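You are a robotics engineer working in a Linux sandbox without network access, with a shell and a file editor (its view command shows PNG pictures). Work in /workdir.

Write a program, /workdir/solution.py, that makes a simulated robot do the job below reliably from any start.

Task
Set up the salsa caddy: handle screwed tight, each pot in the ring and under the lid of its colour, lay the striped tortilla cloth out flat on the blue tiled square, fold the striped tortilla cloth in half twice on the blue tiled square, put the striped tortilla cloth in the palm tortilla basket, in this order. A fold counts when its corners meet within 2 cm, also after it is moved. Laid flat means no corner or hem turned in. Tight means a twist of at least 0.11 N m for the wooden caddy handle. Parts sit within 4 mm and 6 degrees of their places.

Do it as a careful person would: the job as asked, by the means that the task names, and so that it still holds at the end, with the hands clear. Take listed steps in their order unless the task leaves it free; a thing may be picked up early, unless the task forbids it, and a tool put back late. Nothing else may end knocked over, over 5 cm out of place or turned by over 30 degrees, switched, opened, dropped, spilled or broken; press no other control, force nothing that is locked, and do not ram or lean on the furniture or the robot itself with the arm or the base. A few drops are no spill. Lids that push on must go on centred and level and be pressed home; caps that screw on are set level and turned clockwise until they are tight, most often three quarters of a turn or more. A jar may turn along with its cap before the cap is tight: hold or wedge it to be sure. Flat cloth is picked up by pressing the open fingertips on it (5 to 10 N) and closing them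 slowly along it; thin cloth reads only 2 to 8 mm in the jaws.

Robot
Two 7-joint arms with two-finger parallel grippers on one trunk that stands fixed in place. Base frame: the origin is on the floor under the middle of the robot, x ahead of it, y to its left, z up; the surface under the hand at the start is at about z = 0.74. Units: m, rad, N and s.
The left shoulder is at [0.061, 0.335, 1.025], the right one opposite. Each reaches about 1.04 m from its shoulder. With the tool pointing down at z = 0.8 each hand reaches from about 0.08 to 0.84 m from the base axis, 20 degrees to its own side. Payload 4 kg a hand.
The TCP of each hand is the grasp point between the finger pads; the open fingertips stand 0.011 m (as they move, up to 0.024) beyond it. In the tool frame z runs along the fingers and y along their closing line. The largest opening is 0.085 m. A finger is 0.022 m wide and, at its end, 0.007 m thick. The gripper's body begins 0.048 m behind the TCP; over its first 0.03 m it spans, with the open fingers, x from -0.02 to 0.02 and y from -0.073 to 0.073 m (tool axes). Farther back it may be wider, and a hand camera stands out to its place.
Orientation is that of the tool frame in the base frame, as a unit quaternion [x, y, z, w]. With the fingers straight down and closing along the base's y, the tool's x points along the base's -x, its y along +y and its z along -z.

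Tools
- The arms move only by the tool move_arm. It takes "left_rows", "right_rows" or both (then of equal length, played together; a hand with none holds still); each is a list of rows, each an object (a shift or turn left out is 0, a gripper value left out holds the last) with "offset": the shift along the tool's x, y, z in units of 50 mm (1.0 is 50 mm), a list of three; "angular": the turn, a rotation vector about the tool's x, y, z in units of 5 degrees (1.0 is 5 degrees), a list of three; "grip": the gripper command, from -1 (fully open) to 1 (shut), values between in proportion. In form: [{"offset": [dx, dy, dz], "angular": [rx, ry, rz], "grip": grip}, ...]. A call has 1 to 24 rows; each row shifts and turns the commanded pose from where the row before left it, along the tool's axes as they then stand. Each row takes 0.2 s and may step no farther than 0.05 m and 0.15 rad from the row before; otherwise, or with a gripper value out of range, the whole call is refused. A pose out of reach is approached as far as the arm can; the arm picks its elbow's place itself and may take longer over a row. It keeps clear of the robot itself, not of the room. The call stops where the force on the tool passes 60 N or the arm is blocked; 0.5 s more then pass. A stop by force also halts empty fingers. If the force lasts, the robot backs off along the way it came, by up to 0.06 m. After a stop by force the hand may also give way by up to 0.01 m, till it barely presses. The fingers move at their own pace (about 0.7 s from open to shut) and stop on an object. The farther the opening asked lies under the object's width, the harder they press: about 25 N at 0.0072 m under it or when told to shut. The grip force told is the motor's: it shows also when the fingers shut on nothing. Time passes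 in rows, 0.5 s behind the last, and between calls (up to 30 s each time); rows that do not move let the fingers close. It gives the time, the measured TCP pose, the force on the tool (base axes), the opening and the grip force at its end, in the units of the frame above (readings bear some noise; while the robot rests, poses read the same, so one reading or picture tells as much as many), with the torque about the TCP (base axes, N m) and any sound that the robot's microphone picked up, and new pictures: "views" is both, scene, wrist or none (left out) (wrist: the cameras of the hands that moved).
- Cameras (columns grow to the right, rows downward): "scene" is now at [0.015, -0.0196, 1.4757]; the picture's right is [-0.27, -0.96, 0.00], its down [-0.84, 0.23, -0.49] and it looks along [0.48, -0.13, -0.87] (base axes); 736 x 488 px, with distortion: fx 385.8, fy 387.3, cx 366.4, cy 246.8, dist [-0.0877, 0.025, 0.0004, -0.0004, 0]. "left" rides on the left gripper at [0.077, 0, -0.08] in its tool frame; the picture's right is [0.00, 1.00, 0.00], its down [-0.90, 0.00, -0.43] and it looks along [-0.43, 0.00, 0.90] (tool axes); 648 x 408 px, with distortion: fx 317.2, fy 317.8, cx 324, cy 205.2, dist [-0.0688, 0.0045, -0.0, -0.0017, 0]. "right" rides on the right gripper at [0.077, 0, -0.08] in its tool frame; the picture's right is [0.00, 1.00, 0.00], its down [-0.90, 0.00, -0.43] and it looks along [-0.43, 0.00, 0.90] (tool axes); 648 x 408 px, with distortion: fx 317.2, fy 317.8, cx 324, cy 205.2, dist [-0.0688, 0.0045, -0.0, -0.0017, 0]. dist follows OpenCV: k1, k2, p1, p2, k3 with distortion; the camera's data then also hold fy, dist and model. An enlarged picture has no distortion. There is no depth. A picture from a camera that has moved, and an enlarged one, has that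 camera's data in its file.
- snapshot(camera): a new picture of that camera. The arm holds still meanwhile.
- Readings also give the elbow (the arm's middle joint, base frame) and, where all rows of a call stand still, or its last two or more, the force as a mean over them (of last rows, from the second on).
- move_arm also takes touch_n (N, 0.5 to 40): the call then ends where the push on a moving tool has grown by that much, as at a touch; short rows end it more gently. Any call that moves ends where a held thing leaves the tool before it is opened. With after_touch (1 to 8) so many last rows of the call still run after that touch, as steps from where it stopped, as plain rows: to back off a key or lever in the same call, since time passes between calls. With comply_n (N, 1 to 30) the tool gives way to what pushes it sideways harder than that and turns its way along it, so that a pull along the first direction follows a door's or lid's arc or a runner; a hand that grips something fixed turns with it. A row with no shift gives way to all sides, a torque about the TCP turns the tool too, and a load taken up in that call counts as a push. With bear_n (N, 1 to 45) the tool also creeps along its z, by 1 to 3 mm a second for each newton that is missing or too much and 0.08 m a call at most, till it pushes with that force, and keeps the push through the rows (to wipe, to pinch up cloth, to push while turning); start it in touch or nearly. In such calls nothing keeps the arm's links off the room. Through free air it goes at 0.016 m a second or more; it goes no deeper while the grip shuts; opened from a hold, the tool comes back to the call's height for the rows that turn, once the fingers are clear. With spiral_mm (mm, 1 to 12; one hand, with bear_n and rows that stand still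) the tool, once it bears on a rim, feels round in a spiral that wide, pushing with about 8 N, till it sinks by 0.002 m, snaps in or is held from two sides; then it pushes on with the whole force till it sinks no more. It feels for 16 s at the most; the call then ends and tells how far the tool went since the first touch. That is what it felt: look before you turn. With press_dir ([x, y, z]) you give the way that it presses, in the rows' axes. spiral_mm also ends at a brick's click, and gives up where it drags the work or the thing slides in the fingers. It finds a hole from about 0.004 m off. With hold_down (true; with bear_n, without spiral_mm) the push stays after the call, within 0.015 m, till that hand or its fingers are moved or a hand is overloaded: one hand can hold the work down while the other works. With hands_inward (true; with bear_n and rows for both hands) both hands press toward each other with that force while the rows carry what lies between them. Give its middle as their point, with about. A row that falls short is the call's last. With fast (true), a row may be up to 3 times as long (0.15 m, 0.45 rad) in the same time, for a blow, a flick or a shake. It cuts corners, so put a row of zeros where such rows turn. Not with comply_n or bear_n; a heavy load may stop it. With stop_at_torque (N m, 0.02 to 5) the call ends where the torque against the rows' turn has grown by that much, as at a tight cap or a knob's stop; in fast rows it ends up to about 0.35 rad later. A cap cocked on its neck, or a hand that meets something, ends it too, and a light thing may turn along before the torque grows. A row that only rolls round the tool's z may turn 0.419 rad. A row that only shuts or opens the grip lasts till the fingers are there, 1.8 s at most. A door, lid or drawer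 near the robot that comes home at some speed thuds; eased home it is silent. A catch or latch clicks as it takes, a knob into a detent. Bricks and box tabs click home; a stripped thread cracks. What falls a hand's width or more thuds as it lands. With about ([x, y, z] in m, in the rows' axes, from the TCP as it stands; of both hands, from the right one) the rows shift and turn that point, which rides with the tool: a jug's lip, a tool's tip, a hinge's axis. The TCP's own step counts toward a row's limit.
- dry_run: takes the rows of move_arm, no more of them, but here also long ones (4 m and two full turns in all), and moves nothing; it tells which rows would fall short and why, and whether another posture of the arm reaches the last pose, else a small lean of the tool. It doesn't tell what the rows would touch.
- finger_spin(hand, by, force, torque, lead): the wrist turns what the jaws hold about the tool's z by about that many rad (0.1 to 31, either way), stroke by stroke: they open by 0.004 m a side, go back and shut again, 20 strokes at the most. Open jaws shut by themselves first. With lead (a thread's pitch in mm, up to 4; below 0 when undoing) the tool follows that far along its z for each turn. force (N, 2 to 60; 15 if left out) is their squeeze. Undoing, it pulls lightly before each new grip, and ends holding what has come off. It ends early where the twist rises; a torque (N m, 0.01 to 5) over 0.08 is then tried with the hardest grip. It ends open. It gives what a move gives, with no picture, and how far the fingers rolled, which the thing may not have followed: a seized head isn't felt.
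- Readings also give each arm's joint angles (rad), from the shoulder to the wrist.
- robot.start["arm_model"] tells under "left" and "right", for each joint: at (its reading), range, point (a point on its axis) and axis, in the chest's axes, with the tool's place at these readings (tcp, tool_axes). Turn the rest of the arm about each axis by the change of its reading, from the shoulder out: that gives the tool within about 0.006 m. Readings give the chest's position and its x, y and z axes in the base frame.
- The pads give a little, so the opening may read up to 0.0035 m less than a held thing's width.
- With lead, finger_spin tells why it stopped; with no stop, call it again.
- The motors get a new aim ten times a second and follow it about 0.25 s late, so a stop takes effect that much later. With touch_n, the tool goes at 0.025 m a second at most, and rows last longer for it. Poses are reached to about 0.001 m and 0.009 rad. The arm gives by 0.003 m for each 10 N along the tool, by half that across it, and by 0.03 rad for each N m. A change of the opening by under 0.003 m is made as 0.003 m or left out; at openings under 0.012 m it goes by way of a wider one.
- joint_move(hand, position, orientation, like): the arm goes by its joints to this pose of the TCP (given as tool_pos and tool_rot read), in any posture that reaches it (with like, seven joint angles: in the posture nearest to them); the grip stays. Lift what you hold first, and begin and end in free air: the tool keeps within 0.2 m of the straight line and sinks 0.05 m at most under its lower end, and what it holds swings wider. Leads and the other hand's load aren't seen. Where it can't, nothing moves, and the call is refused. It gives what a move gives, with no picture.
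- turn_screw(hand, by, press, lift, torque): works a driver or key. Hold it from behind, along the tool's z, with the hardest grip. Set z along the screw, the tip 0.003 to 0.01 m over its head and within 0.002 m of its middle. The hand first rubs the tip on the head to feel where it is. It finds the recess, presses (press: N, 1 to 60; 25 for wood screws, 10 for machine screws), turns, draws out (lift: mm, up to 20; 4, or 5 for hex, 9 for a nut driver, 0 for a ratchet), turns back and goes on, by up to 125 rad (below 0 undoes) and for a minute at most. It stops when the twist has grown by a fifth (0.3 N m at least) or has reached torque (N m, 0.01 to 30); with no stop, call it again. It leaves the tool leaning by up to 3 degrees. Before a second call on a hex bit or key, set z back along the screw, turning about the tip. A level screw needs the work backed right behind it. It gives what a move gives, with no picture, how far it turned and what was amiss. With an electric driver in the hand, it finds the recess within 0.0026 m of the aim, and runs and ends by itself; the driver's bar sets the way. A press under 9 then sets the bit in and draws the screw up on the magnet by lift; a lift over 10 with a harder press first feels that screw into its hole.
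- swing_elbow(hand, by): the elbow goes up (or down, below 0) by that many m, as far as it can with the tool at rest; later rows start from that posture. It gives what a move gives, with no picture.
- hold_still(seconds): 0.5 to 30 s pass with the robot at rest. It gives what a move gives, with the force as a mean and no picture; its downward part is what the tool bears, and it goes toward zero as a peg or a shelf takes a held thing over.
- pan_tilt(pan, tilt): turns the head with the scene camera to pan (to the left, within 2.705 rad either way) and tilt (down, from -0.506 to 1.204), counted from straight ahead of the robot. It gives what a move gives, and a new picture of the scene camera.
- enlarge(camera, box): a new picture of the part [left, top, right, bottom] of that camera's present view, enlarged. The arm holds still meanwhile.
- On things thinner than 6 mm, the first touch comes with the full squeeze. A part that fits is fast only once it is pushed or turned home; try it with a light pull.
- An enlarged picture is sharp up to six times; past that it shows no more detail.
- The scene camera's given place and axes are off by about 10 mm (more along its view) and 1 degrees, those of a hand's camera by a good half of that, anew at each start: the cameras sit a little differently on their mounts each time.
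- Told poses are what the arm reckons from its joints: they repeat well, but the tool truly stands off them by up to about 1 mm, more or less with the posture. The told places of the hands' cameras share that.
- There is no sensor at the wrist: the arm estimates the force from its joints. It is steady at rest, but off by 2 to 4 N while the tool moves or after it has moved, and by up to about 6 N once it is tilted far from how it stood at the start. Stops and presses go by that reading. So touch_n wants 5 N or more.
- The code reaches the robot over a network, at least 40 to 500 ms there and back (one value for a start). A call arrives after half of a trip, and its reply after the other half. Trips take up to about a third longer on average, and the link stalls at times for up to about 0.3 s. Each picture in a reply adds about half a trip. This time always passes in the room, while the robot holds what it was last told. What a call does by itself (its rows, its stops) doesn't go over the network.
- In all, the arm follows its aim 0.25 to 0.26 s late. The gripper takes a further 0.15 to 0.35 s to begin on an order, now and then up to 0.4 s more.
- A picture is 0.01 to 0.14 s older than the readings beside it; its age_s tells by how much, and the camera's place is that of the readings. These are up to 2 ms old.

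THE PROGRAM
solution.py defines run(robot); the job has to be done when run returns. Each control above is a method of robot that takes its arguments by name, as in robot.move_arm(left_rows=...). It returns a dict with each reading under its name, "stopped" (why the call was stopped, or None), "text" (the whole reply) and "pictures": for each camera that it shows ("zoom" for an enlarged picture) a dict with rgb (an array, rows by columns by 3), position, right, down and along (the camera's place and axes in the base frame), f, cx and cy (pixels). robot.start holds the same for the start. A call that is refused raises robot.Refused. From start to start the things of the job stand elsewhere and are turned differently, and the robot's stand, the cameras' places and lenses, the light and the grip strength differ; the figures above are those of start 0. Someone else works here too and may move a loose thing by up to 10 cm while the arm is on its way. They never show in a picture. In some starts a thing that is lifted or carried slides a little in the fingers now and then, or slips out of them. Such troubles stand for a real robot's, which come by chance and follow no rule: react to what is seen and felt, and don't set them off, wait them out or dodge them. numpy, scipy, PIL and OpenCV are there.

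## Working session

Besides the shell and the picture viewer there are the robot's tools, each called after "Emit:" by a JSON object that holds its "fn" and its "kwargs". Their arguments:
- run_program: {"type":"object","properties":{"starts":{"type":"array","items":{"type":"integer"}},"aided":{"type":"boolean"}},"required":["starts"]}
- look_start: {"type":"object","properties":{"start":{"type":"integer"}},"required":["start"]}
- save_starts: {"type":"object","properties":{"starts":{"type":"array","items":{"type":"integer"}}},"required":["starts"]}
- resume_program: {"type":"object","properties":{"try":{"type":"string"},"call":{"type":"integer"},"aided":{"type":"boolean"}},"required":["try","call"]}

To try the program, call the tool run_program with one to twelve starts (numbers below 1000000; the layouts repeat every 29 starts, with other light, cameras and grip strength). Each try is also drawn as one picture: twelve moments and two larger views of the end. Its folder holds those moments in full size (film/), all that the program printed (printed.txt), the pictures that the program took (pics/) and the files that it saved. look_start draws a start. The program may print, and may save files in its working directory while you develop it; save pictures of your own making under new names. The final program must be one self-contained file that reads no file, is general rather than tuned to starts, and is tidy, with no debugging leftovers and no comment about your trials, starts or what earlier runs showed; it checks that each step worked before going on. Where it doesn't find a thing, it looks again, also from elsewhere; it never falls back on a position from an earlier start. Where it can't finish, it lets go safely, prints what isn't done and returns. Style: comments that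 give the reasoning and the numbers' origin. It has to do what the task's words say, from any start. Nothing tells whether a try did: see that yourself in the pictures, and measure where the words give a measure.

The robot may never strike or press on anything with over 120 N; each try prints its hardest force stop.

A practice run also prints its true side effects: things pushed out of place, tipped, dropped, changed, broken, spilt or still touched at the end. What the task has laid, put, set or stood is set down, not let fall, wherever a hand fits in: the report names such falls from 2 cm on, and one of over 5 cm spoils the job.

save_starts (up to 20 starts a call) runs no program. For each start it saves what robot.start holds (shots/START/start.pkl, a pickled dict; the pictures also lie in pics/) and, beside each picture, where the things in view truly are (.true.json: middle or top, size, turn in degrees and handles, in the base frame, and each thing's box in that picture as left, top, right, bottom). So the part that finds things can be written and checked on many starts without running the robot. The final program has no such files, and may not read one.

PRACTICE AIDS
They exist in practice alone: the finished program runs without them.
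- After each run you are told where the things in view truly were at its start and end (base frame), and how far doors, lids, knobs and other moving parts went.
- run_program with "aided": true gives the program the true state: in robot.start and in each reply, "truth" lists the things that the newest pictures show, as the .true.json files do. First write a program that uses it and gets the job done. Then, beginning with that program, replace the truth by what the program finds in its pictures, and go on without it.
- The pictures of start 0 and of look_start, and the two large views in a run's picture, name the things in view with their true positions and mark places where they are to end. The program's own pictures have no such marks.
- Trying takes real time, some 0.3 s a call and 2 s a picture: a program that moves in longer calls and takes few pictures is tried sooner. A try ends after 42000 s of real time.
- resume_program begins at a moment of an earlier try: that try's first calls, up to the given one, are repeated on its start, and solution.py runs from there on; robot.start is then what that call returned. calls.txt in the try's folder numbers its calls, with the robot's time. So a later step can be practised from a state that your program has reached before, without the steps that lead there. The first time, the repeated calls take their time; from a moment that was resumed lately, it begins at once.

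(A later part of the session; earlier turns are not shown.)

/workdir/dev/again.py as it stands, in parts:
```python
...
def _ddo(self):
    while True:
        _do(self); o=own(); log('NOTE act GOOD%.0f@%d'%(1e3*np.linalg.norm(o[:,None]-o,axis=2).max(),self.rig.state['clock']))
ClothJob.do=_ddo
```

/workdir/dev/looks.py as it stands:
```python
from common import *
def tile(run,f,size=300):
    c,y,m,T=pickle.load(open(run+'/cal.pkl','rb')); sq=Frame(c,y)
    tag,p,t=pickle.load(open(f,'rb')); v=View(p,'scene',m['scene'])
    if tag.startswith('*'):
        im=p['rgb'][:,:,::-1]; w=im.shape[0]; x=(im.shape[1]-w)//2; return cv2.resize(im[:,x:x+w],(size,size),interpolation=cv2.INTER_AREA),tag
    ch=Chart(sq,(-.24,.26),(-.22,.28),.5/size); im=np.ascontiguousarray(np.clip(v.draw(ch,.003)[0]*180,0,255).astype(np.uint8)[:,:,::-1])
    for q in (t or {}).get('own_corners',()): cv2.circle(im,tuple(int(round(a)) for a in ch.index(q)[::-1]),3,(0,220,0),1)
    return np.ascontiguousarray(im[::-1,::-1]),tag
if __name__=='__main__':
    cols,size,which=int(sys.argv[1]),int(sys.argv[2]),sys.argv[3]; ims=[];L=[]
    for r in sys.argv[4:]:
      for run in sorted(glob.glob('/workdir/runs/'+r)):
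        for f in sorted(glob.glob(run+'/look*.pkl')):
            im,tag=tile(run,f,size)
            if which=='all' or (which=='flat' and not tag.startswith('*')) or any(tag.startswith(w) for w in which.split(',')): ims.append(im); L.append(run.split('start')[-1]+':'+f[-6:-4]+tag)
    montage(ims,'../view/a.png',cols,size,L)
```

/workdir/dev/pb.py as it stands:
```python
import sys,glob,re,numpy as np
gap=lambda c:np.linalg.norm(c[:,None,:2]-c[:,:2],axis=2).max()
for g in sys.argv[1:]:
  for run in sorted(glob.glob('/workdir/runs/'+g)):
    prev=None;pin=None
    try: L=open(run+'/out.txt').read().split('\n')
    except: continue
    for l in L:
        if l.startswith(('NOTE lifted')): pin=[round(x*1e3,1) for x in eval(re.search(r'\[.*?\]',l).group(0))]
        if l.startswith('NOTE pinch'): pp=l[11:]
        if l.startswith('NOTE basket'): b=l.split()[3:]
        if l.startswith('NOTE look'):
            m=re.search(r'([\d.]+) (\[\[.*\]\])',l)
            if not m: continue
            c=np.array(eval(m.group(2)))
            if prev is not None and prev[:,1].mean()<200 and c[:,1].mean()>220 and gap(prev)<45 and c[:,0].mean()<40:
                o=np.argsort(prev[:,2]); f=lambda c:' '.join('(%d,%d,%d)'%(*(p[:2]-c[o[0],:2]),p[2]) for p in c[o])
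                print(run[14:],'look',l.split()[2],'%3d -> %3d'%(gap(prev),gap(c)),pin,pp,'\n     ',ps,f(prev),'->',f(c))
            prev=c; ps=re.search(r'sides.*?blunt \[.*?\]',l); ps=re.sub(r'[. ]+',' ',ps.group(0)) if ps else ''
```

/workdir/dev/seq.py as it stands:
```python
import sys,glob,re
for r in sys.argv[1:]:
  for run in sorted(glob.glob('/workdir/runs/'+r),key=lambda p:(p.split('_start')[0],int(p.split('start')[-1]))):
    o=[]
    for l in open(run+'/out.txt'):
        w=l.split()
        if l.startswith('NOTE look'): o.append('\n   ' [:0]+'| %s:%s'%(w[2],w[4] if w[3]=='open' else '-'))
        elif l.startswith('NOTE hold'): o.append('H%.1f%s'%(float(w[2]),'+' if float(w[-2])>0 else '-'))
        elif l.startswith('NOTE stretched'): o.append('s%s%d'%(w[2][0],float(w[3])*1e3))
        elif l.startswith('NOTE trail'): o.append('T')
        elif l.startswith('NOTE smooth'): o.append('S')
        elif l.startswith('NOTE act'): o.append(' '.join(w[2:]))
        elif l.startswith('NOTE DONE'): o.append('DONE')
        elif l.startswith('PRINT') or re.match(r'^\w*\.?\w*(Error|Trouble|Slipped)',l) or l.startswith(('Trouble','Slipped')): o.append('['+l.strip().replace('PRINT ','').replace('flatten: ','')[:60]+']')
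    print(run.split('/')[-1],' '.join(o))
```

```bash
cd /workdir/dev; timeout 60 python3 seq.py '120*' | cut -c1-900
```

```text
120_start215 CADDY@616 | 1:- | 2:0.34 H0.3- sT163 | 3:0.44 H0.5+ sT115 | 4:0.73 H1.5+ sT205 | 5:0.85 S1:63 | 6:0.87 S2:22 | 7:0.87 S0:19 | 8:0.89 S4:14 | 9:0.87 S3:17 | 10:0.88 H1.5+ | 11:0.97 S4:14 | 12:0.98 fold_first | 13:0.50 fold_second | 14:0.26 put_awayx | 15:0.26 put_awayx | 16:0.26 put_awayx | 17:0.26 put_awayx | 18:0.26 [cloth: the pinches did not get the cloth] | 19:0.26 H1.0- sT77 | 20:0.48 H1.5+ | 21:0.45 H1.4+ | 22:0.42 H1.2+ | 23:0.43 H1.4+ | 24:0.50 H1.2+ | 25:0.38 H1.0- | 26:0.43 H1.5+ | 27:0.58 H1.2- | 28:0.57 H1.2+ sT190 | 29:0.80 S1:93 | 30:0.88 S3:24 | 31:0.93 S4:14 | 32:0.97 fold_first | 33:0.50 fold_second | 34:0.32 [cloth: the corners do not meet after the second fold] | 35:0.32 H1.0+ sT79 | 36:0.63 H1.5+ | 37:0.95 S2:20 | 38:0.97 S0:19 | 39:0.98 fold_first | 40:0.50 fold_second | 41:0.26 put_awayx | 42:0.26 put_away | 43:0.26 GOOD20@2214 | 44:0.08 | 45:0.33 H0.7-
120_start216 [place: the green lid is no longer where it was seen] CADDY@637 | 1:- | 2:0.29 H0.6- sT96 | 3:0.56 H0.7+ sT105 | 4:0.51 H1.1- sT167 | 5:0.69 H1.4+ | 6:0.87 H1.3+ sT201 | 7:0.94 S3:29 | 8:0.95 S0:17 | 9:0.98 S2:17 | 10:0.98 fold_first | 11:0.49 [cloth: the corners do not meet after the first fold] | 12:0.49 H1.5- | 13:0.50 H1.2- | 14:0.52 H1.0- | 15:0.51 H0.9- | 16:0.45 H1.1- | 17:0.48 H0.9+ sF227 | 18:0.75 H1.4+ sT199 | 19:0.96 S2:19 | 20:0.96 S0:15 | 21:0.97 S4:14 | 22:0.99 fold_first | 23:0.50 fold_second | 24:0.26 put_awayx | 25:0.26 put_awayx | 26:0.25 put_away | 27:0.26 [cloth: the cloth is not seen folded in the basket] | 28:0.08 | 29:0.18 H0.2+ T | 30:0.18 H0.5- H0.4+ H0.3- T | 31:0.39 H0.9+ sT153 | 32:0.64 H1.5+ sF229 | 33:0.87 S0:43 | 34:0.92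 S1:25 | 35:0.93 S3:15 | 36:0.94 S4:14 | 37:0.96 H1.5+ | 38:0.93 S0:37 | 39:0.93 S1:21 | 40:0.95 S2:19 | 41:0.97 S3:15 | 42:0.
120_start218 CADDY@595 | 1:0.01 | 2:0.34 H0.7- sT113 | 3:0.64 H1.2+ sT181 | 4:0.78 H1.4+ | 5:0.93 S0:31 | 6:0.98 S2:17 | 7:0.98 S4:14 | 8:0.98 fold_first | 9:0.50 fold_second | 10:0.27 straightenx | 11:0.27 straightenx | 12:0.27 straightenx | 13:0.28 straighten | 14:0.39 [cloth: the cloth is not on the square after a fold] | 15:0.39 H0.5+ sF230 | 16:0.41 H1.2- sT177 | 17:0.77 H1.6+ | 18:0.95 S2:27 | 19:0.97 S0:14 | 20:0.98 fold_first | 21:0.48 [cloth: the corners do not meet after the first fold] | 22:0.48 H1.5- | 23:0.97 S4:14 | 24:0.99 fold_first | 25:0.49 [cloth: the corners do not meet after the first fold] | 26:0.49 H1.4- | 27:0.98 S3:14 | 28:0.99 fold_first | 29:0.49 [cloth: the corners do not meet after the first fold] | 30:0.49 H1.4- | 31:0.99 S4:14 | 32:1.00 fold_first | 33:0.49 fold_second | 34:0.25 straightenx | 35:0.25 straightenx | 36:0.25 straightenx | 37:0.25 straighten | 
120_start220 CADDY@589 | 1:- | 2:0.34 H0.4- sF229 | 3:0.42 H0.7+ sT202 | 4:0.69 H1.4- sF226 | 5:0.89 S0:54 | 6:0.95 H1.5+ | 7:0.98 S1:17 | 8:0.98 S0:14 | 9:0.99 fold_first | 10:0.50 fold_second | 11:0.25 straightenx | 12:0.27 straightenx | 13:0.27 straightenx | 14:0.27 straighten | 15:0.26 [cloth: the corners do not meet after the second fold] | 16:0.26 H0.9- H0.5+ sT157 | 17:0.43 H1.2- sF229 | 18:0.91 S0:35 | 19:0.93 S1:15 | 20:0.95 S3:17 | 21:0.96 fold_first | 22:0.49 [cloth: the corners do not meet after the first fold] | 23:0.49 H1.4- | 24:0.45 H0.9- | 25:0.40 H0.9- | 26:0.37 H1.1+ | 27:0.44 H1.2- sT214 | 28:0.51 H1.4+ sT211 | 29:0.78 S1:64 | 30:0.88 S0:50 | 31:0.94 S3:17 | 32:0.96 S4:14 | 33:0.98 fold_first | 34:0.50 fold_second | 35:0.31 [cloth: the corners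 do not meet after the second fold] | 36:0.31 H0.9- sT118 | 37:0.34 H0.5+ sT113 | 38:0.39 H0.7- sT147 | 39:0.52 H0.8+ sT200 | 4
120_start221 [place: the white lid is no longer where it was seen] CADDY@649 | 1:- | 2:0.42 H1.0- sF229 | 3:0.97 S0:15 | 4:0.99 S4:14 | 5:1.00 S3:15 | 6:1.00 fold_first | 7:0.50 fold_second | 8:0.26 put_awayx | 9:0.26 put_away | 10:0.26 GOOD6@968 | 11:0.11 | 12:0.32 H0.5- sT144 | 13:0.30 H0.6+ sT195 | 14:0.38 H0.8- sT120 | 15:0.47 H1.3+ sF230 | 16:0.81 S0:99x S2:24 | 17:0.86 S0:74 | 18:0.84 S1:24 | 19:0.88 S3:16 | 20:0.88 S4:14 | 21:0.84 H1.5+ sT216 | 22:0.95 S3:20 | 23:0.94 S2:19 | 24:0.94 S1:17 | 25:0.96 S4:14 | 26:0.98 fold_first | 27:0.50 fold_second | 28:0.26 put_awayx | 29:0.25 put_away | 30:0.25 [cloth: the cloth is not seen folded in the basket] | 31:0.10 | 32:0.26 H0.2- sT197 | 33:0.31 H0.6+ | 34:0.45 H0.6+ sT208 | 35:0.51 H0.7- sF231 | 36:0.52 H0.8+ sT213 | 37:0.84 S2:69 | 38:0.87 S1:36 | 39:0.94 S0:19 | 40:0.96 H1.5+ | 41:0.94 S2:29 | 42:0.96 S0:23 | 43:0.97 S1:17 | 44:0.97 H1
120_start222 CADDY@591 | 1:0.07 | 2:0.23 H0.5- H0.4- H0.4- H0.4- H0.2+ H0.2+ sT92 | 3:0.35 H0.9- sT141 | 4:0.74 H1.5+ | 5:0.96 S1:18 | 6:0.97 S2:15 | 7:0.98 S4:14 | 8:0.95 S3:15 | 9:0.96 H1.5+ | 10:0.98 S4:14 | 11:0.99 fold_first | 12:0.50 [cloth: the corners do not meet after the first fold] | 13:0.50 H1.4- | 14:0.48 H1.4- | 15:0.55 H1.0- | 16:0.99 fold_first | 17:0.51 fold_second | 18:0.30 [cloth: the corners do not meet after the second fold] | 19:0.30 H1.0+ sT78 | 20:0.30 H0.5- sF230 | 21:0.28 T | 22:0.26 H0.7- sT154 | 23:0.32 H0.5- [stopped in row 16 (left hand): the held thing left the tool;] | 24:0.24 H0.8+ sT131 | 25:0.32 H0.6- sT151 | 26:0.40 H0.5+ sT149 | 27:0.51 H1.0+ sT158 | 28:0.48 H0.8- sT137 | 29:0.52 H1.1+ sT183 | 30:0.83 H1.1+ sT206 | 31:0.96 S0:18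 | 32:0.98 S2:15 | 33:0.98 S4:14 | 34:0.99 fold_first | 35:0.49 fold_second | 36:0.26 put_awayx | 37:0.26 put_away | 38:0.25 
120_start223 [place: the red lid is not seen in its place] CADDY@609 | 1:- | 2:0.25 H0.4+ H0.4+ sT155 | 3:0.26 H0.5- sT104 | 4:0.36 H0.3+ | 5:0.47 H1.3- sT213 | 6:0.89 S0:49 | 7:0.90 S3:31 | 8:0.94 S2:22 | 9:0.96 S1:18 | 10:0.96 H1.5+ | 11:0.97 S2:25 | 12:0.98 S1:14 | 13:0.99 S4:14 | 14:0.99 H1.6+ | 15:0.99 S1:17 | 16:1.00 H1.5+ | 17:0.99 S1:16 | 18:0.99 S2:15 | 19:0.99 H1.5+ | 20:0.99 S2:14 | 21:0.99 H1.5+ | 22:0.99 fold_first | 23:0.51 fold_second | 24:0.26 straightenx | 25:0.26 straightenx | 26:0.26 straightenx | 27:0.26 straighten | 28:0.34 [cloth: the cloth is not on the square after a fold] | 29:0.34 H0.7- sF230 | 30:0.66 H1.0+ sT168 | 31:0.88 H1.5+ | 32:0.94 S0:29 | 33:0.98 S1:22 | 34:0.98 S2:24 | 35:0.99 S4:14 | 36:0.99 fold_first | 37:0.50 fold_secondx | 38:0.49 fold_second | 39:0.26 put_away | 40:0.26 GOOD13@1984 | 41:0.08 | 42:0.34 H0.5- sF230 | 43:0.38 H0.4+ sT192 | 44:0.45 H
120_start224 [place: the white pot touched too early] CADDY@615 | 1:- | 2:0.20 H0.2+ H0.2+ sT191 | 3:0.42 H0.9- sT140 | 4:0.85 S1:89 | 5:0.86 S3:21 | 6:0.88 S2:28 | 7:0.88 S4:14 | 8:0.88 H1.5+ | 9:0.98 S3:14 | 10:0.99 S4:14 | 11:1.00 fold_first | 12:0.51 fold_second | 13:0.26 put_awayx | 14:0.25 put_away | 15:0.26 [cloth: the cloth is not seen folded in the basket] | 16:0.11 | 17:0.31 H0.7+ sT116 | 18:0.39 H1.0- sT103 | 19:0.71 H1.5+ sT214 | 20:0.97 S1:17 | 21:0.99 S4:14 | 22:1.00 fold_first | 23:0.51 fold_second | 24:0.28 straightenx | 25:0.28 straighten | 26:0.29 [cloth: the corners do not meet after the second fold] | 27:0.29 H0.7- sT200 | 28:0.32 H0.5+ sT97 | 29:0.32 H0.4- sT188 | 30:0.37 H0.8- sT149 | 31:0.51 H1.0- sT159 | 32:0.59 H1.1- sT158 | 33:0.63 H1.1+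 sT195 | 34:0.81 H1.2+ sT199 | 35:0.95 S2:28 | 36:0.96 S3:21 | 37:0.96 S0:15 | 38:0.97 H1.5+ | 39:0.96 S0:24 | 40:0.96 S1:15 | 
120_start225 CADDY@574 | 1:- | 2:0.27 H0.3+ sT122 | 3:0.31 H0.6- sT171 | 4:0.58 H1.2+ sT213 | 5:0.97 fold_first | 6:0.49 fold_second | 7:0.29 [cloth: the corners do not meet after the second fold] | 8:0.29 H0.7+ sT64 | 9:0.60 H1.5+ | 10:0.96 S2:27 | 11:0.97 S1:19 | 12:0.97 S4:14 | 13:0.98 H1.5+ | 14:0.98 S0:18 | 15:0.98 S1:15 | 16:0.98 H1.6+ | 17:0.98 S1:18 | 18:0.99 S4:14 | 19:0.99 H1.5+ | 20:0.98 S0:20 | 21:0.97 S1:19 | 22:0.98 H1.7+ | 23:0.99 S1:19 | 24:0.99 S2:14 | 25:0.99 H1.4+ | 26:0.98 S0:19 | 27:0.98 S1:14 | 28:0.98 H1.8+ | 29:0.99 S1:18 | 30:0.99 H1.5+ | 31:0.99 S0:17 | 32:0.99 S1:15 | 33:1.00 H1.5+ | 34:0.98 S1:18 | 35:0.99 H1.4+ | 36:0.99 S1:16 | 37:0.99 S0:15 | 38:0.99 H1.5+ | 39:0.99 S1:16 | 40:1.00 S0:15 | 41:0.99 S4:14 | 42:0.95 H1.6+ | 43:0.98 S3:15 | 44:0.98 S0:17 | 45:0.99 S4:14 | 46:0.99 fold_first | 47:0.51 fold_second | 48:0.26 straightenx | 49:0.26 straightenx | 50:
120_start226 CADDY@587 | 1:- | 2:0.32 H0.6- sT137 | 3:0.65 H1.0+ sT196 | 4:0.79 S0:67 | 5:0.79 S2:38 | 6:0.81 S3:19 | 7:0.82 S1:15 | 8:0.84 S4:14 | 9:0.80 H1.5- | 10:0.93 S2:33 | 11:0.96 S0:17 | 12:0.97 S4:14 | 13:0.99 fold_first | 14:0.50 fold_secondx | 15:0.49 fold_second | 16:0.26 put_away | 17:0.26 GOOD6@1111 | 18:0.08 | 19:0.21 H0.4+ H0.3+ sT84 | 20:0.26 H0.7- sT205 | 21:0.39 H1.0- sT214 | 22:0.40 H0.9- | 23:0.43 H1.2- | 24:0.40 H1.4- | 25:0.41 H1.1- | 26:0.40 H1.5+ sF230 | 27:0.44 H1.5- sT214 | 28:0.62 H1.3+ | 29:0.78 S0:93x S2:43 | 30:0.87 S0:75 | 31:0.92 S3:15 | 32:0.94 S4:14 | 33:0.94 H1.4+ | 34:0.98 S1:16 | 35:0.98 fold_first | 36:0.50 fold_second | 37:0.26 put_awayx | 38:0.26 put_away | 39:0.26 GOOD5@1928 | 40:- | 41:0.25 H0.7- sT73 | 42:0.40 H0.8+ sF229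 | 43:0.60 H1.1- sT189 | 44:0.88 H1.4+ sF230 | 45:0.99 S4:14 | 46:0.99 fold_first | 47:0.50 fold_secondx | 48:0.49 [TimeoutEr
120_start232 [mount_handle: the handle does not stand on the stud] CADDY@789 | 1:- | 2:0.31 H1.0- H0.6- sF229 | 3:0.35 H0.4+ sT195 | 4:0.94 H1.4- | 5:0.94 S2:35 | 6:0.97 fold_first | 7:0.50 fold_second | 8:0.31 [cloth: the corners do not meet after the second fold] | 9:0.31 H0.7+ sT70 | 10:0.49 H1.4+ [a pinch got no cloth] | 11:0.50 H1.4+ [stopped in row 4 (right hand): the held thing left the tool;] | 12:0.49 H0.9+ sT208 | 13:0.44 H1.2- | 14:0.50 H1.1+ sT118 | 15:0.44 H1.3- sT204 | 16:0.44 H1.2- sT213 | 17:0.46 H1.3- sT211 | 18:0.51 H1.2- sT215 | 19:0.79 S2:98 | 20:0.88 S0:26 | 21:0.94 S3:19 | 22:0.96 H1.5+ | 23:0.98 S1:17 | 24:0.98 fold_first | 25:0.50 [cloth: the corners do not meet after the first fold] | 26:0.50 H1.4+ | 27:0.39 H1.3+ | 28:0.59 H1.5- | 29:0.96 S2:18 | 30:0.97 S0:18 | 31:0.98 S3:15 | 32:0.98 S4:14 | 33:1.00 H1.5+ | 34:0.95 S2:39 | 35:0.98 S1:16 | 36:0.99 H1.5+ | 37:1.
120_start233 [place: the white lid is no longer where it was seen] CADDY@615 | 1:0.03 | 2:0.33 H0.4+ sF230 | 3:0.44 H1.3- sT197 | 4:0.61 H1.4+ sT210 | 5:0.95 S1:21 | 6:0.97 S4:14 | 7:0.97 fold_first | 8:0.47 [cloth: the corners do not meet after the first fold] | 9:0.47 H1.5- | 10:0.95 S2:19 | 11:0.96 S0:17 | 12:0.96 fold_first | 13:0.47 [cloth: the corners do not meet after the first fold] | 14:0.47 H1.4- | 15:0.55 H1.3- | 16:0.95 S0:34 | 17:0.96 S3:23 | 18:0.96 S2:18 | 19:0.97 H1.5+ | 20:0.97 S1:18 | 21:0.98 S4:14 | 22:0.98 fold_first | 23:0.50 fold_secondx | 24:0.48 fold_second | 25:0.29 [cloth: the corners do not meet after the second fold] | 26:0.29 H0.4- sT185 | 27:0.34 H0.5+ sT156 | 28:0.39 H1.0- sT193 | 29:0.89 S2:43 | 30:0.90 S3:25 | 31:0.94 S1:19 | 32:0.96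 H1.5+ | 33:0.98 S4:14 | 34:0.98 fold_first | 35:0.49 [cloth: the corners do not meet after the first fold] | 36:0.49 H1.5- 
```

```bash
cd /workdir/dev; timeout 60 python3 f1.py '120*' | cut -c1-220; echo; timeout 60 python3 f2.py '120*' | cut -c1-220; echo; timeout 60 python3 pb.py '120*' | cut -c1-220
```

```text
sides [294. 292. 293. 298.] diag 420 412 shear  -5 120:215 dir  21 along  -4  -1 across   0   1
sides [293. 289. 296. 289.] diag 412 414 shear   2 120:215 dir  21 along  -4  -5 across   0   1
sides [292. 292. 289. 294.] diag 412 414 shear   1 120:215 dir  22 along   1  10 across   5  -8
sides [291. 293. 294. 294.] diag 410 419 shear   7 120:216 dir  24 along   1   3 across  -3  21
sides [293. 295. 290. 294.] diag 412 417 shear   3 120:216 dir  22 along   2   4 across  -2   6
sides [293. 294. 294. 294.] diag 419 412 shear  -5 120:216 dir  21 along  -4  -2 across   1  -2
sides [290. 295. 294. 292.] diag 410 418 shear   5 120:218 dir  21 along   3   1 across  -3   1
sides [294. 291. 284. 294.] diag 409 414 shear   3 120:218 dir  22 along   2   7 across -19   7
sides [294. 296. 289. 295.] diag 414 416 shear   1 120:218 dir  18 along   0   0 across -20   0
sides [292. 293. 292. 298.] diag 412 419 shear   6 120:218 dir  19 along  -1   2 across -19   3
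sides [295. 297. 292. 296.] diag 416 419 shear   2 120:218 dir  21 along   6   8 across   1  -6
sides [293. 296. 294. 297.] diag 418 416 shear  -1 120:218 dir  21 along   1   2 across   0 -10
sides [295. 294. 286. 298.] diag 418 412 shear  -4 120:220 dir  19 along  -8  -2 across  -3   2
sides [291. 288. 287. 297.] diag 415 408 shear  -5 120:220 dir  19 along -10  -3 across  -2   1
sides [295. 290. 294. 295.] diag 415 415 shear   0 120:220 dir  21 along  -4   3 across   3  -1
sides [287. 295. 294. 294.] diag 409 419 shear   7 120:220 dir  22 along   3   5 across  -4  -1
sides [295. 296. 294. 297.] diag 419 417 shear  -2 120:221 dir  21 along  -1  -2 across   1  -2
sides [294. 294. 297. 293.] diag 418 415 shear  -2 120:221 dir  21 along   1   2 across   1   1
sides [289. 292. 285. 279.] diag 407 402 shear  -4 120:221 dir  24 along  -4  -6 across  -2   3
sides [292. 292. 292. 297.] diag 412 417 shear   4 120:222 dir  22 along   6  13 across   2  -9
sides [290. 296. 292. 291.] diag 409 418 shear   7 120:222 dir  21 along   3   7 across  -2   1
sides [294. 293. 295. 295.] diag 416 416 shear   0 120:222 dir  18 along -11   9 across  11   2
sides [275. 291. 295. 285.] diag 397 414 shear  12 120:223 dir  22 along   4   6 across  -0  -7
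sides [295. 294. 286. 284.] diag 416 404 shear  -8 120:223 dir  21 along  -1  -1 across  -0  -2
sides [296. 295. 291. 298.] diag 415 419 shear   3 120:224 dir  21 along   2   3 across  -1   0
sides [294. 295. 290. 292.] diag 418 411 shear  -5 120:224 dir  21 along  -4  -5 across  -1  -2
sides [291. 290. 280. 281.] diag 409 398 shear  -8 120:224 dir  20 along  -4   1 across   0  -2
sides [289. 290. 291. 294.] diag 415 408 shear  -5 120:225 dir  20 along  -6  -4 across   3   0
sides [282. 294. 295. 282.] diag 397 418 shear  15 120:225 dir  23 along   2   5 across  -4  -4
sides [276. 293. 295. 278.] diag 395 413 shear  13 120:225 dir  22 along   4   6 across  -2  -9
sides [293. 297. 294. 295.] diag 417 417 shear   1 120:226 dir  21 along   1   2 across   3  -2
sides [285. 296. 295. 293.] diag 413 414 shear   0 120:226 dir  21 along  -4  -1 across  -1  -1
sides [292. 294. 282. 287.] diag 412 405 shear  -5 120:226 dir  23 along   2   3 across   1 -10
sides [290. 290. 286. 287.] diag 408 407 shear  -0 120:232 dir  21 along   7   8 across   3   1
sides [294. 291. 289. 285.] diag 409 411 shear   1 120:232 dir  25 along   7  28 across  -0  13
sides [294. 293. 292. 298.] diag 412 420 shear   5 120:233 dir  19 along  32   4 across  -6   0
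sides [288. 292. 292. 294.] diag 407 418 shear   8 120:233 dir  21 along  23  -2 across -24  -1
sides [294. 292. 297. 297.] diag 416 418 shear   1 120:233 dir  21 along  -1   2 across   1  -2
sides [291. 293. 292. 296.] diag 417 412 shear  -3 120:233 dir  19 along -11  -5 across -17  -4
sides [286. 293. 296. 292.] diag 407 418 shear   8 120:233 dir  20 along  14  14 across   1 -10
sides [291. 296. 294. 296.] diag 413 419 shear   4 120:233 dir  18 along  10   8 across   3  -2
sides [278. 294. 291. 292.] diag 398 419 shear  15 120:233 dir  20 along  17  16 across  -0 -10

120:215 miss [-4  0] [-1 -1] o 40 [3.3 2.9] [7.8 15.4] [2.9, 2.9] hang [30 40 45 42] (4,5,2) (5,4,4) (9,1,1) gap 9 [154 151 151 142 ] [3 5 2 3 ]
120:215 miss [-4  0] [-5 -1] o 40 [4. 2.9] [7.8 8.8] [2.0, 2.9] hang [-14 -10  41  42] (3,0,11) (59,105,1) (58,86,1) gap 120 [124 233 251 146 ] [ 9 2 89 6 ]
120:215 miss [ 1 -5] [10  8] o 40 [7.3 2.9] [10.8 22.1] [2.9, 2.9] hang [35 36 53 44] (2,5,3) (11,9,18) (4,6,1) gap 21 [148 152 153 142 ] [3 7 7 3 ]
120:216 miss [2 2] [ 4 -6] o 40 [2.3 2.8] [37.5 18.8] [2.1, 2.8] hang [41 35 64 48] (-6,5,11) (9,4,15) (3,7,1) gap 15 [155 147 152 143 ] [6 7 6 3 ]
120:216 miss [-4 -1] [-2  2] o 40 [2.3 2.3] [23.3 37.6] [1.6, 2.3] hang [ 0  2 44 47] (47,3,7) (56,69,4) (48,75,8) gap 89 [147 151 188 147 ] [ 4 4 42 9 ]
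120:218 miss [3 3] [ 1 -1] o 40 [2.4 2.8] [11.2 12.6] [2.0, 2.8] hang [27 24 40 36] (-3,2,4) (4,8,8) (10,9,1) gap 15 [163 150 151 142 ] [3 9 3 5 ]
120:218 miss [ 6 -1] [8 6] o 40 [3.6 2.8] [4.5 26.5] [3.2, 2.8] hang [34 35 67 36] (-1,0,2) (21,5,4) (5,7,1) gap 22 [153 151 144 138 ] [1 8 8 9 ]
120:220 miss [-8  3] [-2 -2] o 40 [2.4 3.6] [8.6 7.4] [2.0, 3.6] hang [31 31 58 47] (13,-9,4) (13,9,5) (13,5,5) gap 18 [153 148 150 140 ] [ 6 10 3 4 ]
120:220 miss [-4 -3] [3 1] o 40 [4. 3.2] [4.1 6.4] [2.0, 2.7] hang [-12  -9  55  52] (1,11,11) (62,133,2) (66,109,7) gap 146 [ 95 279 282 142 ] [ 12 3 117 2 ]
120:220 miss [3 4] [5 1] o 40 [4.8 3.2] [5.8 7.6] [2.0, 2.7] hang [ 2 -1 41 38] (-2,3,5) (46,59,1) (49,70,1) gap 85 [189 170 163 140 ] [ 3 44 18 2 ]
120:221 miss [-1 -1] [-2  2] o 40 [3.5 6.1] [21.7 3.0] [3.5, 2.4] hang [34 36 40 37] (0,2,2) (-2,2,3) (4,-3,1) gap 8 [155 149 153 144 ] [4 4 5 1 ]
120:221 miss [ 1 -1] [ 2 -1] o 40 [3.2 3.2] [22.5 16.4] [3.2, 2.9] hang [36 39 56 37] (0,4,10) (5,7,7) (3,3,1) gap 9 [151 148 153 145 ] [3 5 4 3 ]
120:222 miss [3 2] [ 7 -1] o 40 [2.9 2.3] [36.0 23.0] [2.0, 2.3] hang [-3  1 44 37] (1,11,11) (55,67,4) (49,76,1) gap 90 [193 177 167 136 ] [ 4 47 23 1 ]
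120:222 miss [-11 -11] [ 9 -2] o 40 [2.9 2.9] [13.1 21.9] [2.9, 2.3] hang [38 37 60 52] (-8,-19,6) (2,-6,8) (15,3,1) gap 32 [151 149 151 145 ] [5 5 3 4 ]
120:223 miss [4 0] [6 7] o 40 [3.2 3.5] [12.9 11.8] [2.7, 3.2] hang [43 35 46 42] (-12,-3,10) (-4,2,9) (0,6,1) gap 17 [156 152 152 140 ] [ 1 11 6 4 ]
120:223 miss [-6  1] [-8  0] o 45 [3.2 2.7] [40.6 11.9] [2.4, 2.7] hang [35 47 44 44] (5,0,3) (1,2,5) (8,1,1) gap 8 [154 149 152 143 ] [4 3 5 4 ]
120:224 miss [2 1] [3 0] o 40 [3.2 2.4] [38.4 38.8] [2.4, 2.4] hang [32 32 46 33] (-1,1,9) (7,-1,10) (1,2,2) gap 10 [150 149 150 142 ] [2 5 3 3 ]
120:224 miss [-4  1] [-5  2] o 40 [2.7 2.7] [18.0 19.2] [2.0, 2.4] hang [-6  2 40 41] (10,33,13) (41,106,1) (138,79,3) gap 159 [144 171 198 144 ] [ 8 1 56 8 ]
120:224 miss [-3 -2] [11 12] o 44 [9.6 2.7] [37.7 11.0] [9.6, 2.7] hang [-8 -1 52 43] (21,-12,3) (68,120,1) (52,103,1) gap 140 [120 221 226 147 ] [ 3 4 66 4 ]

120_start215 look 43  12 ->   8 [4.0] [0.004] [4.0] 
      sides [151 153 152 142 ] blunt [4 7 7 2 ] (0,0,1) (-5,-6,2) (-3,-1,3) (5,2,17) -> (0,0,6) (-3,-7,7) (-4,-7,9) (2,-8,24)
120_start216 look 27  18 ->  21 [2.8] [0.0032] [5.0] 
      sides [155 149 148 140 ] blunt [6 6 6 2 ] (0,0,1) (-4,-7,6) (-10,-2,11) (8,-2,13) -> (0,0,6) (-7,-10,13) (-16,-14,12) (3,-18,19)
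120_start221 look 10   8 ->   5 [4.0] [0.0045] [6.6] 
      sides [153 149 153 144 ] blunt [3 5 4 2 ] (0,0,1) (-4,3,1) (-5,5,2) (-6,6,3) -> (0,0,6) (-4,3,6) (-2,4,7) (-3,5,8)
120_start221 look 30  14 ->  12 [4.0] [0.004] [5.4] 
      sides [151 148 146 142 ] blunt [3 5 4 3 ] (0,0,1) (-4,-3,2) (10,-2,4) (-3,-1,10) -> (0,0,6) (-4,-4,7) (7,-10,11) (-3,-2,16)
120_start222 look 38  31 ->   8 [3.6] [0.0036] [10.0] 
      sides [150 149 148 144 ] blunt [5 5 4 2 ] (0,0,1) (-15,-3,6) (-22,-22,6) (-12,-10,8) -> (0,0,6) (-2,4,12) (-6,-3,17) (0,-2,16)
120_start223 look 40   8 ->  11 [2.7] [0.0027] [41.1] 
      sides [154 149 152 143 ] blunt [4 3 5 4 ] (0,0,1) (-8,-1,2) (-3,-1,3) (-7,1,5) -> (0,0,6) (-1,5,7) (8,-1,8) (-2,4,15)
120_start224 look 15  10 ->  17 [2.4] [0.0024] [38.9] 
      sides [148 150 150 139 ] blunt [3 5 3 3 ] (0,0,2) (-2,-3,3) (-3,-3,8) (7,-6,9) -> (0,0,7) (-1,-3,8) (-4,-12,11) (10,-14,13)
120_start225 look 63  11 ->  19 [2.4] [0.0024] [36.9] 
      sides [152 151 149 140 ] blunt [2 7 8 4 ] (0,0,1) (-1,-3,8) (-10,-6,10) (-4,-2,11) -> (0,0,6) (2,-8,19) (-7,-16,17) (6,-19,15)
120_start226 look 17   5 ->   2 [2.0] [0.0029] [25.6] 
      sides [155 148 148 143 ] blunt [3 3 4 3 ] (0,0,1) (-4,3,2) (-5,-1,2) (-5,0,6) -> (0,0,6) (-2,0,7) (-2,1,8) (0,2,12)
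120_start226 look 39   7 ->   4 [4.1] [0.0041] [6.1] 
      sides [150 152 152 143 ] blunt [1 2 5 4 ] (0,0,1) (-2,-3,1) (-3,-7,3) (-1,-5,3) -> (0,0,6) (-3,-1,6) (-2,-3,8) (1,0,8)Traceback (most recent call last):
  File "/workdir/dev/f2.py", line 13, in <module>
    if 'bear_n' in l and op is None: op=round(1e3*float(re.search(r' o=([\d.]+)',l).group(1)))
                                                        ^^^^^^^^^^^^^^^^^^^^^^^^^^^^^^^^^
AttributeError: 'NoneType' object has no attribute 'group'
```

```bash
cd /workdir/dev; timeout 60 python3 seq.py '120*' | cut -c880-1800 | sed 's/cloth: the corners do not meet after the//g'; cat f2.py pb.py
```

```text
:0.08 | 45:0.33 H0.7- sT208 | 46:0.53 H1.4+ sT185 | 47:0.90 S0:40 | 48:0.94 S1:30 | 49:0.96 S3:15 | 50:0.96 S4:14 | 51:0.98 [TimeoutError] END 298
41:0.97 S3:15 | 42:0.97 H1.5+ | 43:0.98 S1:14 | 44:0.98 S4:14 | 45:0.99 fold_first | 46:0.50 fold_second | 47:0.27 straightenx | 48:0.27 straightenx | 49:0.27 straightenx | 50:0.27 straightenx | 51:0.27 [cloth: the pinches did not get the cloth] | 52:0.27 H0.5- sF229 | 53:0.23 H0.2+ sT191 | 54:0.39 H0.8- sT184 | 55:0.80 S3:58 | 56:0.92 S1:29 [TimeoutError] END 411
37:0.25 straighten | 38:0.40 [cloth: the cloth is not on the square after a fold] | 39:0.40 H0.9+ sF230 | 40:0.67 H1.2- sT193 | 41:0.97 S3:14 | 42:0.98 S4:14 | 43:1.00 fold_first | 44:0.49 [ first fold] | 45:0.49 H1.5- | 46:0.39 H1.6+ | 47:0.47 H1.2- | 48:0.46 H1.1+ | 49:0.41 H1.6- | 50:0.48 H1.1+ [a pinch got no cloth] | 51:0.48 H1.5- [TimeoutError] END 299
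:0.52 H0.8+ sT200 | 40:0.85 S2:53 | 41:0.86 S1:45x S3:25 | 42:0.90 S1:38 | 43:0.98 S0:42 | 44:0.95 S4:14 | 45:0.96 H1.5+ | 46:0.96 S0:15 | 47:0.97 S2:16 | 48:0.97 S4:14 | 49:0.97 fold_first | 50:0.50 fold_second | 51:0.29 [ second fold] | 52:0.29 H1.0+ sT80 | 53:0.36 H0.8- sF230 | 54:0.49 H0.8+ [TimeoutError] END 348
97 S1:17 | 44:0.97 H1.4+ | 45:0.91 S0:46x S2:18 | 46:0.96 S0:20 | 47:0.97 S1:15 | 48:0.97 H1.5+ | 49:0.99 S4:14 | 50:0.97 fold_first | 51:0.49 [ first fold] | 52:0.49 H1.5- | 53:0.52 H1.2- | 54:0.55 H1.3- [TimeoutError] END 292
6 put_away | 38:0.25 GOOD13@2051 | 39:0.12 | 40:0.31 H0.6- sT131 | 41:0.49 H0.9+ [a pinch got no cloth] | 42:0.48 H1.0- sT133 | 43:0.75 H1.4+ | 44:0.94 H1.2+ [TimeoutError] END 370
.4+ sT192 | 44:0.45 H0.3+ [a pinch got no cloth] | 45:0.45 H0.6+ H0.4+ sT196 | 46:0.42 H0.8+ sT154 | 47:0.42 H0.6+ sT153 | 48:0.43 H0.9+ sT172 | 49:0.59 H1.0+ sT168 | 50:0.93 S0:28 | 51:0.93 S1:24 | 52:0.95 S3:17 | 53:0.96 S4:14 [TimeoutError] END 415
24 | 40:0.96 S1:15 | 41:0.97 S3:14 | 42:0.98 S4:14 | 43:0.97 H1.5+ | 44:0.98 S1:18 | 45:0.99 S4:14 | 46:0.98 H1.4+ | 47:0.99 S4:14 | 48:0.97 fold_first | 49:0.49 fold_secondx | 50:0.48 fold_second | 51:0.32 [ second fold] | 52:0.32 H0.4+ sT131 | 53:0.35 H0.6- sF225 | 54:0.75 H1.4- sF226 | 55:0.95 S3:18 | 56:0.98 S1:14 | 57:0.97 [TimeoutError] END 415
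.26 straightenx | 50:0.26 straightenx | 51:0.26 straighten | 52:0.25 [ second fold] | 53:0.25 H0.2- sF229 | 54:0.38 H1.1- | 55:0.95 S3:18 | 56:0.96 S2:19 | 57:0.96 S4:14 | 58:0.97 H1.5+ | 59:0.98 fold_first | 60:0.50 fold_second | 61:0.26 put_awayx | 62:0.25 put_away | 63:0.26 [cloth: the cloth is not seen folded in the basket] | 64:0.12 | 65:0.43 H0.7- sT110 | 66:0.52 H1.4+ sF228 [TimeoutError] END 372
 | 48:0.49 [TimeoutError] END 264
36:0.99 H1.5+ | 37:1.00 S1:21 | 38:0.99 H1.7+ | 39:0.98 S2:27 | 40:0.99 S1:16 | 41:0.99 H1.4+ | 42:0.99 S1:22 | 43:0.99 H1.8+ | 44:0.98 S1:20 | 45:0.99 S2:20 | 46:0.99 H1.6+ | 47:0.99 S1:18 | 48:1.00 S2:14 | 49:1.00 H1.5+ | 50:0.99 S1:21 | 51:0.99 S0:14 | 52:1.00 H1.5+ [TimeoutError] END 387
old] | 36:0.49 H1.5- | 37:0.52 H1.4- | 38:0.54 H1.2- | 39:0.56 H1.1+ sT203 | 40:0.76 H1.3- sT197 | 41:0.89 S2:42x S3:22 | 42:0.95 S0:31 | 43:0.96 S2:16 | 44:0.97 fold_first | 45:0.50 [ first fold] | 46:0.50 H1.4+ | 47:0.43 H1.2- | 48:0.96 S3:15 | 49:0.96 S0:14 | 50:0.97 S4:14 | 51:0.98 fold_first | 52:0.51 [ first fold] | 53:0.50 H1.4- | 54:0.52 H1.4- | 55:0.60 H1.0- | 56:0.95 S2:19x S3:18 | 57:0.96 S0:23 | 58:0.97 fold_first | 59:0.50 [ first fold] | 60:0.49 H1.4+ [TimeoutError] END 311
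"""fold 2: layers before, pinch, hanging, after"""
import sys,glob,re,numpy as np
gap=lambda c:np.linalg.norm(c[:,None]-c,axis=2).max()
for g in sys.argv[1:]:
  for run in sorted(glob.glob('/workdir/runs/'+g)):
    prev=None;pin=None;pk=None;op=None
    try: L=open(run+'/out.txt').read().split('\n')
    except: continue
    for l in L:
        if l.startswith('NOTE lifted'): pin=[round(x*1e3,1) for x in eval(re.search(r'\[.*?\]',l).group(0))]
        if l.startswith('NOTE pinch'): pp=re.sub(r'0\.00(\d)(\d?)',r'\1.\2',l[11:]).replace(',','')
        if l.startswith('NOTE pair'): op=None
        if 'bear_n' in l and op is None: op=round(1e3*float(re.search(r' o=([\d.]+)',l).group(1)))
        if l.startswith('PEEK'): pk=np.array(eval(l[5:]))
        if l.startswith('NOTE look'):
            m=re.search(r'([\d.]+) (\[\[.*\]\])',l)
            if not m: continue
            c=np.array(eval(m.group(2))); o=float(m.group(1))
            ps=re.search(r'sides.*?blunt \[.*?\]',l); ps=re.sub(r'[. ]+',' ',ps.group(0)).replace('sides ','').replace('blunt ','') if ps else ''
            if prev is not None and .47<po<.54 and o<.33 and pin:
                far=np.argsort(-prev[:,0]); A,D=sorted(far[:2],key=lambda i:prev[i,2]); B,C=far[2:]
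                if (A-B)%2==0: B,C=C,B
                if prev[A,2]+prev[B,2]>prev[C,2]+prev[D,2]: A,B,C,D=D,C,B,A
                ax=(prev[A]+prev[D]-prev[B]-prev[C])[:2].astype(float); ax/=np.linalg.norm(ax); R=np.array([ax,[-ax[1],ax[0]]])
                if np.linalg.norm(prev[A]-prev[D])<30 and np.linalg.norm(prev[B]-prev[C])<30:
                    print(run[14:].replace('_start',':'),'miss',(R@(prev[D]-prev[A])[:2]).round().astype(int),(R@(prev[C]-prev[B])[:2]).round().astype(int),'o',op,pp,pin,'hang',pk[[A,B,C,D],2] if pk is not None else '',' '.join('(%d,%d,%d)'%(*(p[:2]-c[A,:2]),p[2]) for p in c[[B,C,D]]),'gap %d'%gap(c),ps)
            prev=c;po=o;pin=None;pk=None
import sys,glob,re,numpy as np
gap=lambda c:np.linalg.norm(c[:,None,:2]-c[:,:2],axis=2).max()
for g in sys.argv[1:]:
  for run in sorted(glob.glob('/workdir/runs/'+g)):
    prev=None;pin=None
    try: L=open(run+'/out.txt').read().split('\n')
    except: continue
    for l in L:
        if l.startswith(('NOTE lifted')): pin=[round(x*1e3,1) for x in eval(re.search(r'\[.*?\]',l).group(0))]
        if l.startswith('NOTE pinch'): pp=l[11:]
        if l.startswith('NOTE basket'): b=l.split()[3:]
        if l.startswith('NOTE look'):
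            m=re.search(r'([\d.]+) (\[\[.*\]\])',l)
            if not m: continue
            c=np.array(eval(m.group(2)))
            if prev is not None and prev[:,1].mean()<200 and c[:,1].mean()>220 and gap(prev)<45 and c[:,0].mean()<40:
                o=np.argsort(prev[:,2]); f=lambda c:' '.join('(%d,%d,%d)'%(*(p[:2]-c[o[0],:2]),p[2]) for p in c[o])
                print(run[14:],'look',l.split()[2],'%3d -> %3d'%(gap(prev),gap(c)),pin,pp,'\n     ',ps,f(prev),'->',f(c))
            prev=c; ps=re.search(r'sides.*?blunt \[.*?\]',l); ps=re.sub(r'[. ]+',' ',ps.group(0)) if ps else ''
```

```bash
cd /workdir/runs; for d in 120_*; do echo -n "$d: "; grep -E "NOTE (pinch|act (put_away|straighten))" $d/out.txt | grep -B1 -E "act (put|str)" | grep -v '^--' | sed 's/NOTE pinch //; s/NOTE act //; s/put_away/P/; s/straighten/S/' | tr '\n' ' '; echo; done
```

```text
120_start215: [0.0] [17.2] Px [0.0] [17.0] Px [0.0] [17.8] Px [0.0] [17.6] Px [0.004] [6.4] Px [0.004] [4.0] P 
120_start216: [0.0] [30.2] Px [0.0016] [37.5] Px [0.0032] [5.0] P [0.0] [29.0] Sx [0.0] [30.9] Sx [0.0] [30.4] Sx [0.0] [31.2] Sx 
120_start218: [0.0] [22.2] Sx [0.0016] [26.7] Sx [0.002] [26.4] Sx [0.002] [26.7] S [0.0016] [26.9] Sx [0.002] [26.7] Sx [0.002] [26.9] Sx [0.002] [27.0] S 
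120_start220: [0.0016] [25.2] Sx [0.002] [26.0] Sx [0.002] [25.3] Sx [0.0016] [25.5] S 
120_start221: [0.0045] [5.4] Px [0.0045] [6.6] P [0.0048] [4.5] Px [0.004] [5.4] P 
120_start222: [0.004] [6.6] Px [0.0036] [10.0] P 
120_start223: [0.0] [33.5] Sx [0.0] [31.2] Sx [0.0] [33.2] Sx [0.0016] [40.9] S [0.0027] [41.1] P 
120_start224: [0.002] [38.9] Px [0.0024] [38.9] P [0.0016] [39.2] Sx [0.0048] [9.7] S 
120_start225: [0.0] [29.7] Sx [0.0016] [37.2] Sx [0.0016] [36.6] Sx [0.0016] [37.2] S [0.0044] [5.2] Px [0.0024] [36.9] P 
120_start226: [0.0029] [25.6] P [0.0041] [8.2] Px [0.0041] [6.1] P 
120_start232: 
120_start233: 
```

```bash
cd /workdir/runs; awk '/NOTE look 14 /,/NOTE look 15 /' 120_start215/out.txt | cut -c1-260 | sed 's/ q7=.*//' ; awk '/NOTE look 41 /,/NOTE look 42 /' 120_start215/out.txt | cut -c1-260 | sed 's/ q7=.*//'; cd /workdir/dev; cat lq.py | head -30
```

```text
NOTE look 14 open 0.26 str 0.93 sides [154. 151. 151. 142.] blunt [3. 5. 2. 3.] 0.26 [[-90, 86, 4], [-86, 83, 1], [-95, 82, 2], [-91, 87, 2]]
  #453 enlarge scene
NOTE basket 0.2226 [0.3244 0.2559] 0.0
NOTE pair [ 0.468  -0.0629 -0.0237  0.1424  0.004   0.    ] () 0.1062
  #454 move_arm t=1109.1 real=1777  l[24] p=[0.4691, -0.064, 0.8559] F=[1.1, -0.6, 0.7] Mz=-0.13 o=0.044 g=0.1
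  #455 move_arm t=1110.7 real=1779  l[4] p=[0.4698, -0.063, 0.7655] F=[-0.8, 1.5, 2.8] Mz=0.18 o=0.044 g=0.0
  #456 move_arm t=1112.3 real=1784 {'bear_n': 7.5} l[4] p=[0.4705, -0.0633, 0.764] F=[0.3, 2.5, 5.9] Mz=0.07 o=0.044 g=0.9
  #457 move_arm t=1113.8 real=1790 {'bear_n': 7.5} l[4] p=[0.4695, -0.0629, 0.7637] F=[0.1, 2.0, 7.0] Mz=0.09 o=0.0444 g=1.2
  #458 move_arm t=1116.2 real=1797 {'bear_n': 7.5} l[8] p=[0.4542, -0.0629, 0.7664] F=[0.4, 1.5, 7.1] Mz=-0.14 o=0.0103 g=0.0
  #459 move_arm t=1119.0 real=1808  l[8] p=[0.448, -0.0626, 0.7665] F=[0.6, 1.5, 1.2] Mz=-0.07 o=0.0 g=17.2
NOTE pinch [0.0] [17.2]
  #460 move_arm t=1121.0 real=1813  l[6] p=[0.4674, -0.0629, 0.7759] F=[0.7, -0.7, -0.7] Mz=0.03 o=0.0304 g=0.1
  #461 move_arm t=1121.9 real=1814  l[1] p=[0.4677, -0.0628, 0.7897] F=[0.7, -0.2, 0.0] Mz=0.03 o=0.0304 g=0.1
  #462 move_arm t=1124.2 real=1815  l[7] p=[0.4676, -0.0626, 0.9239] F=[2.9, -1.2, 0.0] Mz=-0.03 o=0.0405 g=0.1
  #463 move_arm t=1125.1 real=1816  l[1] p=[0.4681, -0.0637, 0.9636] F=[0.4, -0.2, -1.0] Mz=-0.03 o=0.0405 g=0.1
NOTE act put_awayx
  #464 move_arm t=1128.5 real=1818  l[13] p=[0.457, 0.3385, 1.0507] F=[0.0, -2.8, 0.3] Mz=-0.09 o=0.0405 g=0.1
  #465 enlarge scene
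NOTE look 15 open 0.26 str 0.93 sides [154. 151. 149. 146.] blunt [4. 4. 2. 3.] 0.27 [[-88, 86, 3], [-86, 82, 1], [-95, 82, 2], [-92, 87, 2]]
NOTE look 41 open 0.26 str 0.94 sides [148. 152. 153. 142.] blunt [3. 7. 7. 3.] 0.26 [[-85, 84, 1], [-78, 87, 18], [-87, 83, 3], [-89, 78, 2]]
  #870 enlarge scene
NOTE basket 0.2183 [0.3244 0.2559] 0.0
NOTE pair [ 0.4702 -0.0627 -0.0006  0.1422  0.004   0.    ] () 0.104
  #871 move_arm t=2142.0 real=4612  l[24] p=[0.4702, -0.0632, 0.8578] F=[0.7, -1.3, 1.3] Mz=0.1 o=0.044 g=0.1
  #872 move_arm t=2143.7 real=4614  l[4] p=[0.4697, -0.0635, 0.767] F=[1.7, -1.2, 0.0] Mz=0.07 o=0.044 g=0.0
  #873 move_arm t=2145.4 real=4619 {'bear_n': 7.5} l[4] p=[0.471, -0.0636, 0.7636] F=[1.2, -0.2, 6.4] Mz=0.05 o=0.0449 g=0.5
  #874 move_arm t=2147.0 real=4624 {'bear_n': 7.5} l[4] p=[0.4714, -0.0639, 0.7636] F=[2.2, 1.4, 8.6] Mz=0.04 o=0.0449 g=1.5
  #875 move_arm t=2149.4 real=4634 {'bear_n': 7.5} l[8] p=[0.4562, -0.0639, 0.7663] F=[4.8, -2.0, 5.8] Mz=-0.12 o=0.0121 g=1.9
  #876 move_arm t=2156.9 real=4672  l[8] p=[0.4488, -0.0622, 0.7665] F=[0.7, -1.1, 3.6] Mz=-0.12 o=0.004 g=6.4
NOTE pinch [0.004] [6.4]
  #877 move_arm t=2158.9 real=4679  l[6] p=[0.4705, -0.0626, 0.775] F=[0.6, -0.1, -0.3] Mz=-0.14 o=0.0297 g=0.1
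  #878 move_arm t=2159.9 real=4680  l[1] p=[0.4696, -0.0636, 0.7892] F=[0.4, -0.6, -0.9] Mz=0.0 o=0.0299 g=0.0
  #879 move_arm t=2162.1 real=4681  l[7] p=[0.4707, -0.0622, 0.9245] F=[0.7, 2.4, 0.1] Mz=-0.15 o=0.04 g=0.0
  #880 move_arm t=2163.1 real=4682  l[1] p=[0.4704, -0.062, 0.9633] F=[1.1, 0.1, -0.1] Mz=0.02 o=0.04 g=0.1
NOTE act put_awayx
  #881 move_arm t=2166.5 real=4684  l[13] p=[0.4609, 0.3383, 1.0496] F=[1.2, -3.7, -0.7] Mz=-0.02 o=0.04 g=0.1
  #882 enlarge scene
NOTE look 42 open 0.26 str 0.93 sides [151. 153. 152. 142.] blunt [4. 7. 7. 2.] 0.26 [[-91, 86, 1], [-86, 88, 17], [-94, 85, 3], [-96, 80, 2]]
"""lq.py COLS SIZE run:start:look ... : close crops round the cloth"""
from looks import *
cols,size=int(sys.argv[1]),int(sys.argv[2]); ims=[];L=[]
for a in sys.argv[3:]:
    R,s,ks=a.split(':'); run=glob.glob(f'/workdir/runs/{R}_start{s}')[0]
    c,y,m,T=pickle.load(open(run+'/cal.pkl','rb')); sq=Frame(c,y)
    for k in ks.split(','):
        if not os.path.exists(f'{run}/look{int(k):02d}.pkl'): continue
        tag,p,t=pickle.load(open(f'{run}/look{int(k):02d}.pkl','rb'))
        cam='left' if tag=='*' else 'scene'
        r=.105 if t['lies_open']<.32 else .19
        v=View(p,cam,m[cam]); ch=Chart(Frame(t['centre'],y),(-r,r),(-r,r),2*r/size)
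        im=np.ascontiguousarray(np.clip(v.draw(ch,.008 if tag=='*' else .004)[0]*170,0,255).astype(np.uint8)[:size,:size,::-1][::-1,::-1])
        px=lambda q:tuple(size-1-int(round(a)) for a in ch.index(q)[::-1])
        for i,q in enumerate(t['own_corners']):
            col=(255,0,0); cv2.circle(im,px(q),2,col,1)
        ims.append(im); L.append(f"{R}:{s}:{k}")
montage(ims,'../view/a.png',cols,size,L)
```

```bash
cd /workdir/dev; timeout 120 python3 lq.py 4 380 120:215:14,41 120:216:24,26 120:223:24,39 120:225:48,61 120:218:10,34 120:220:11 120:226:16
```

```text
(no output)
```

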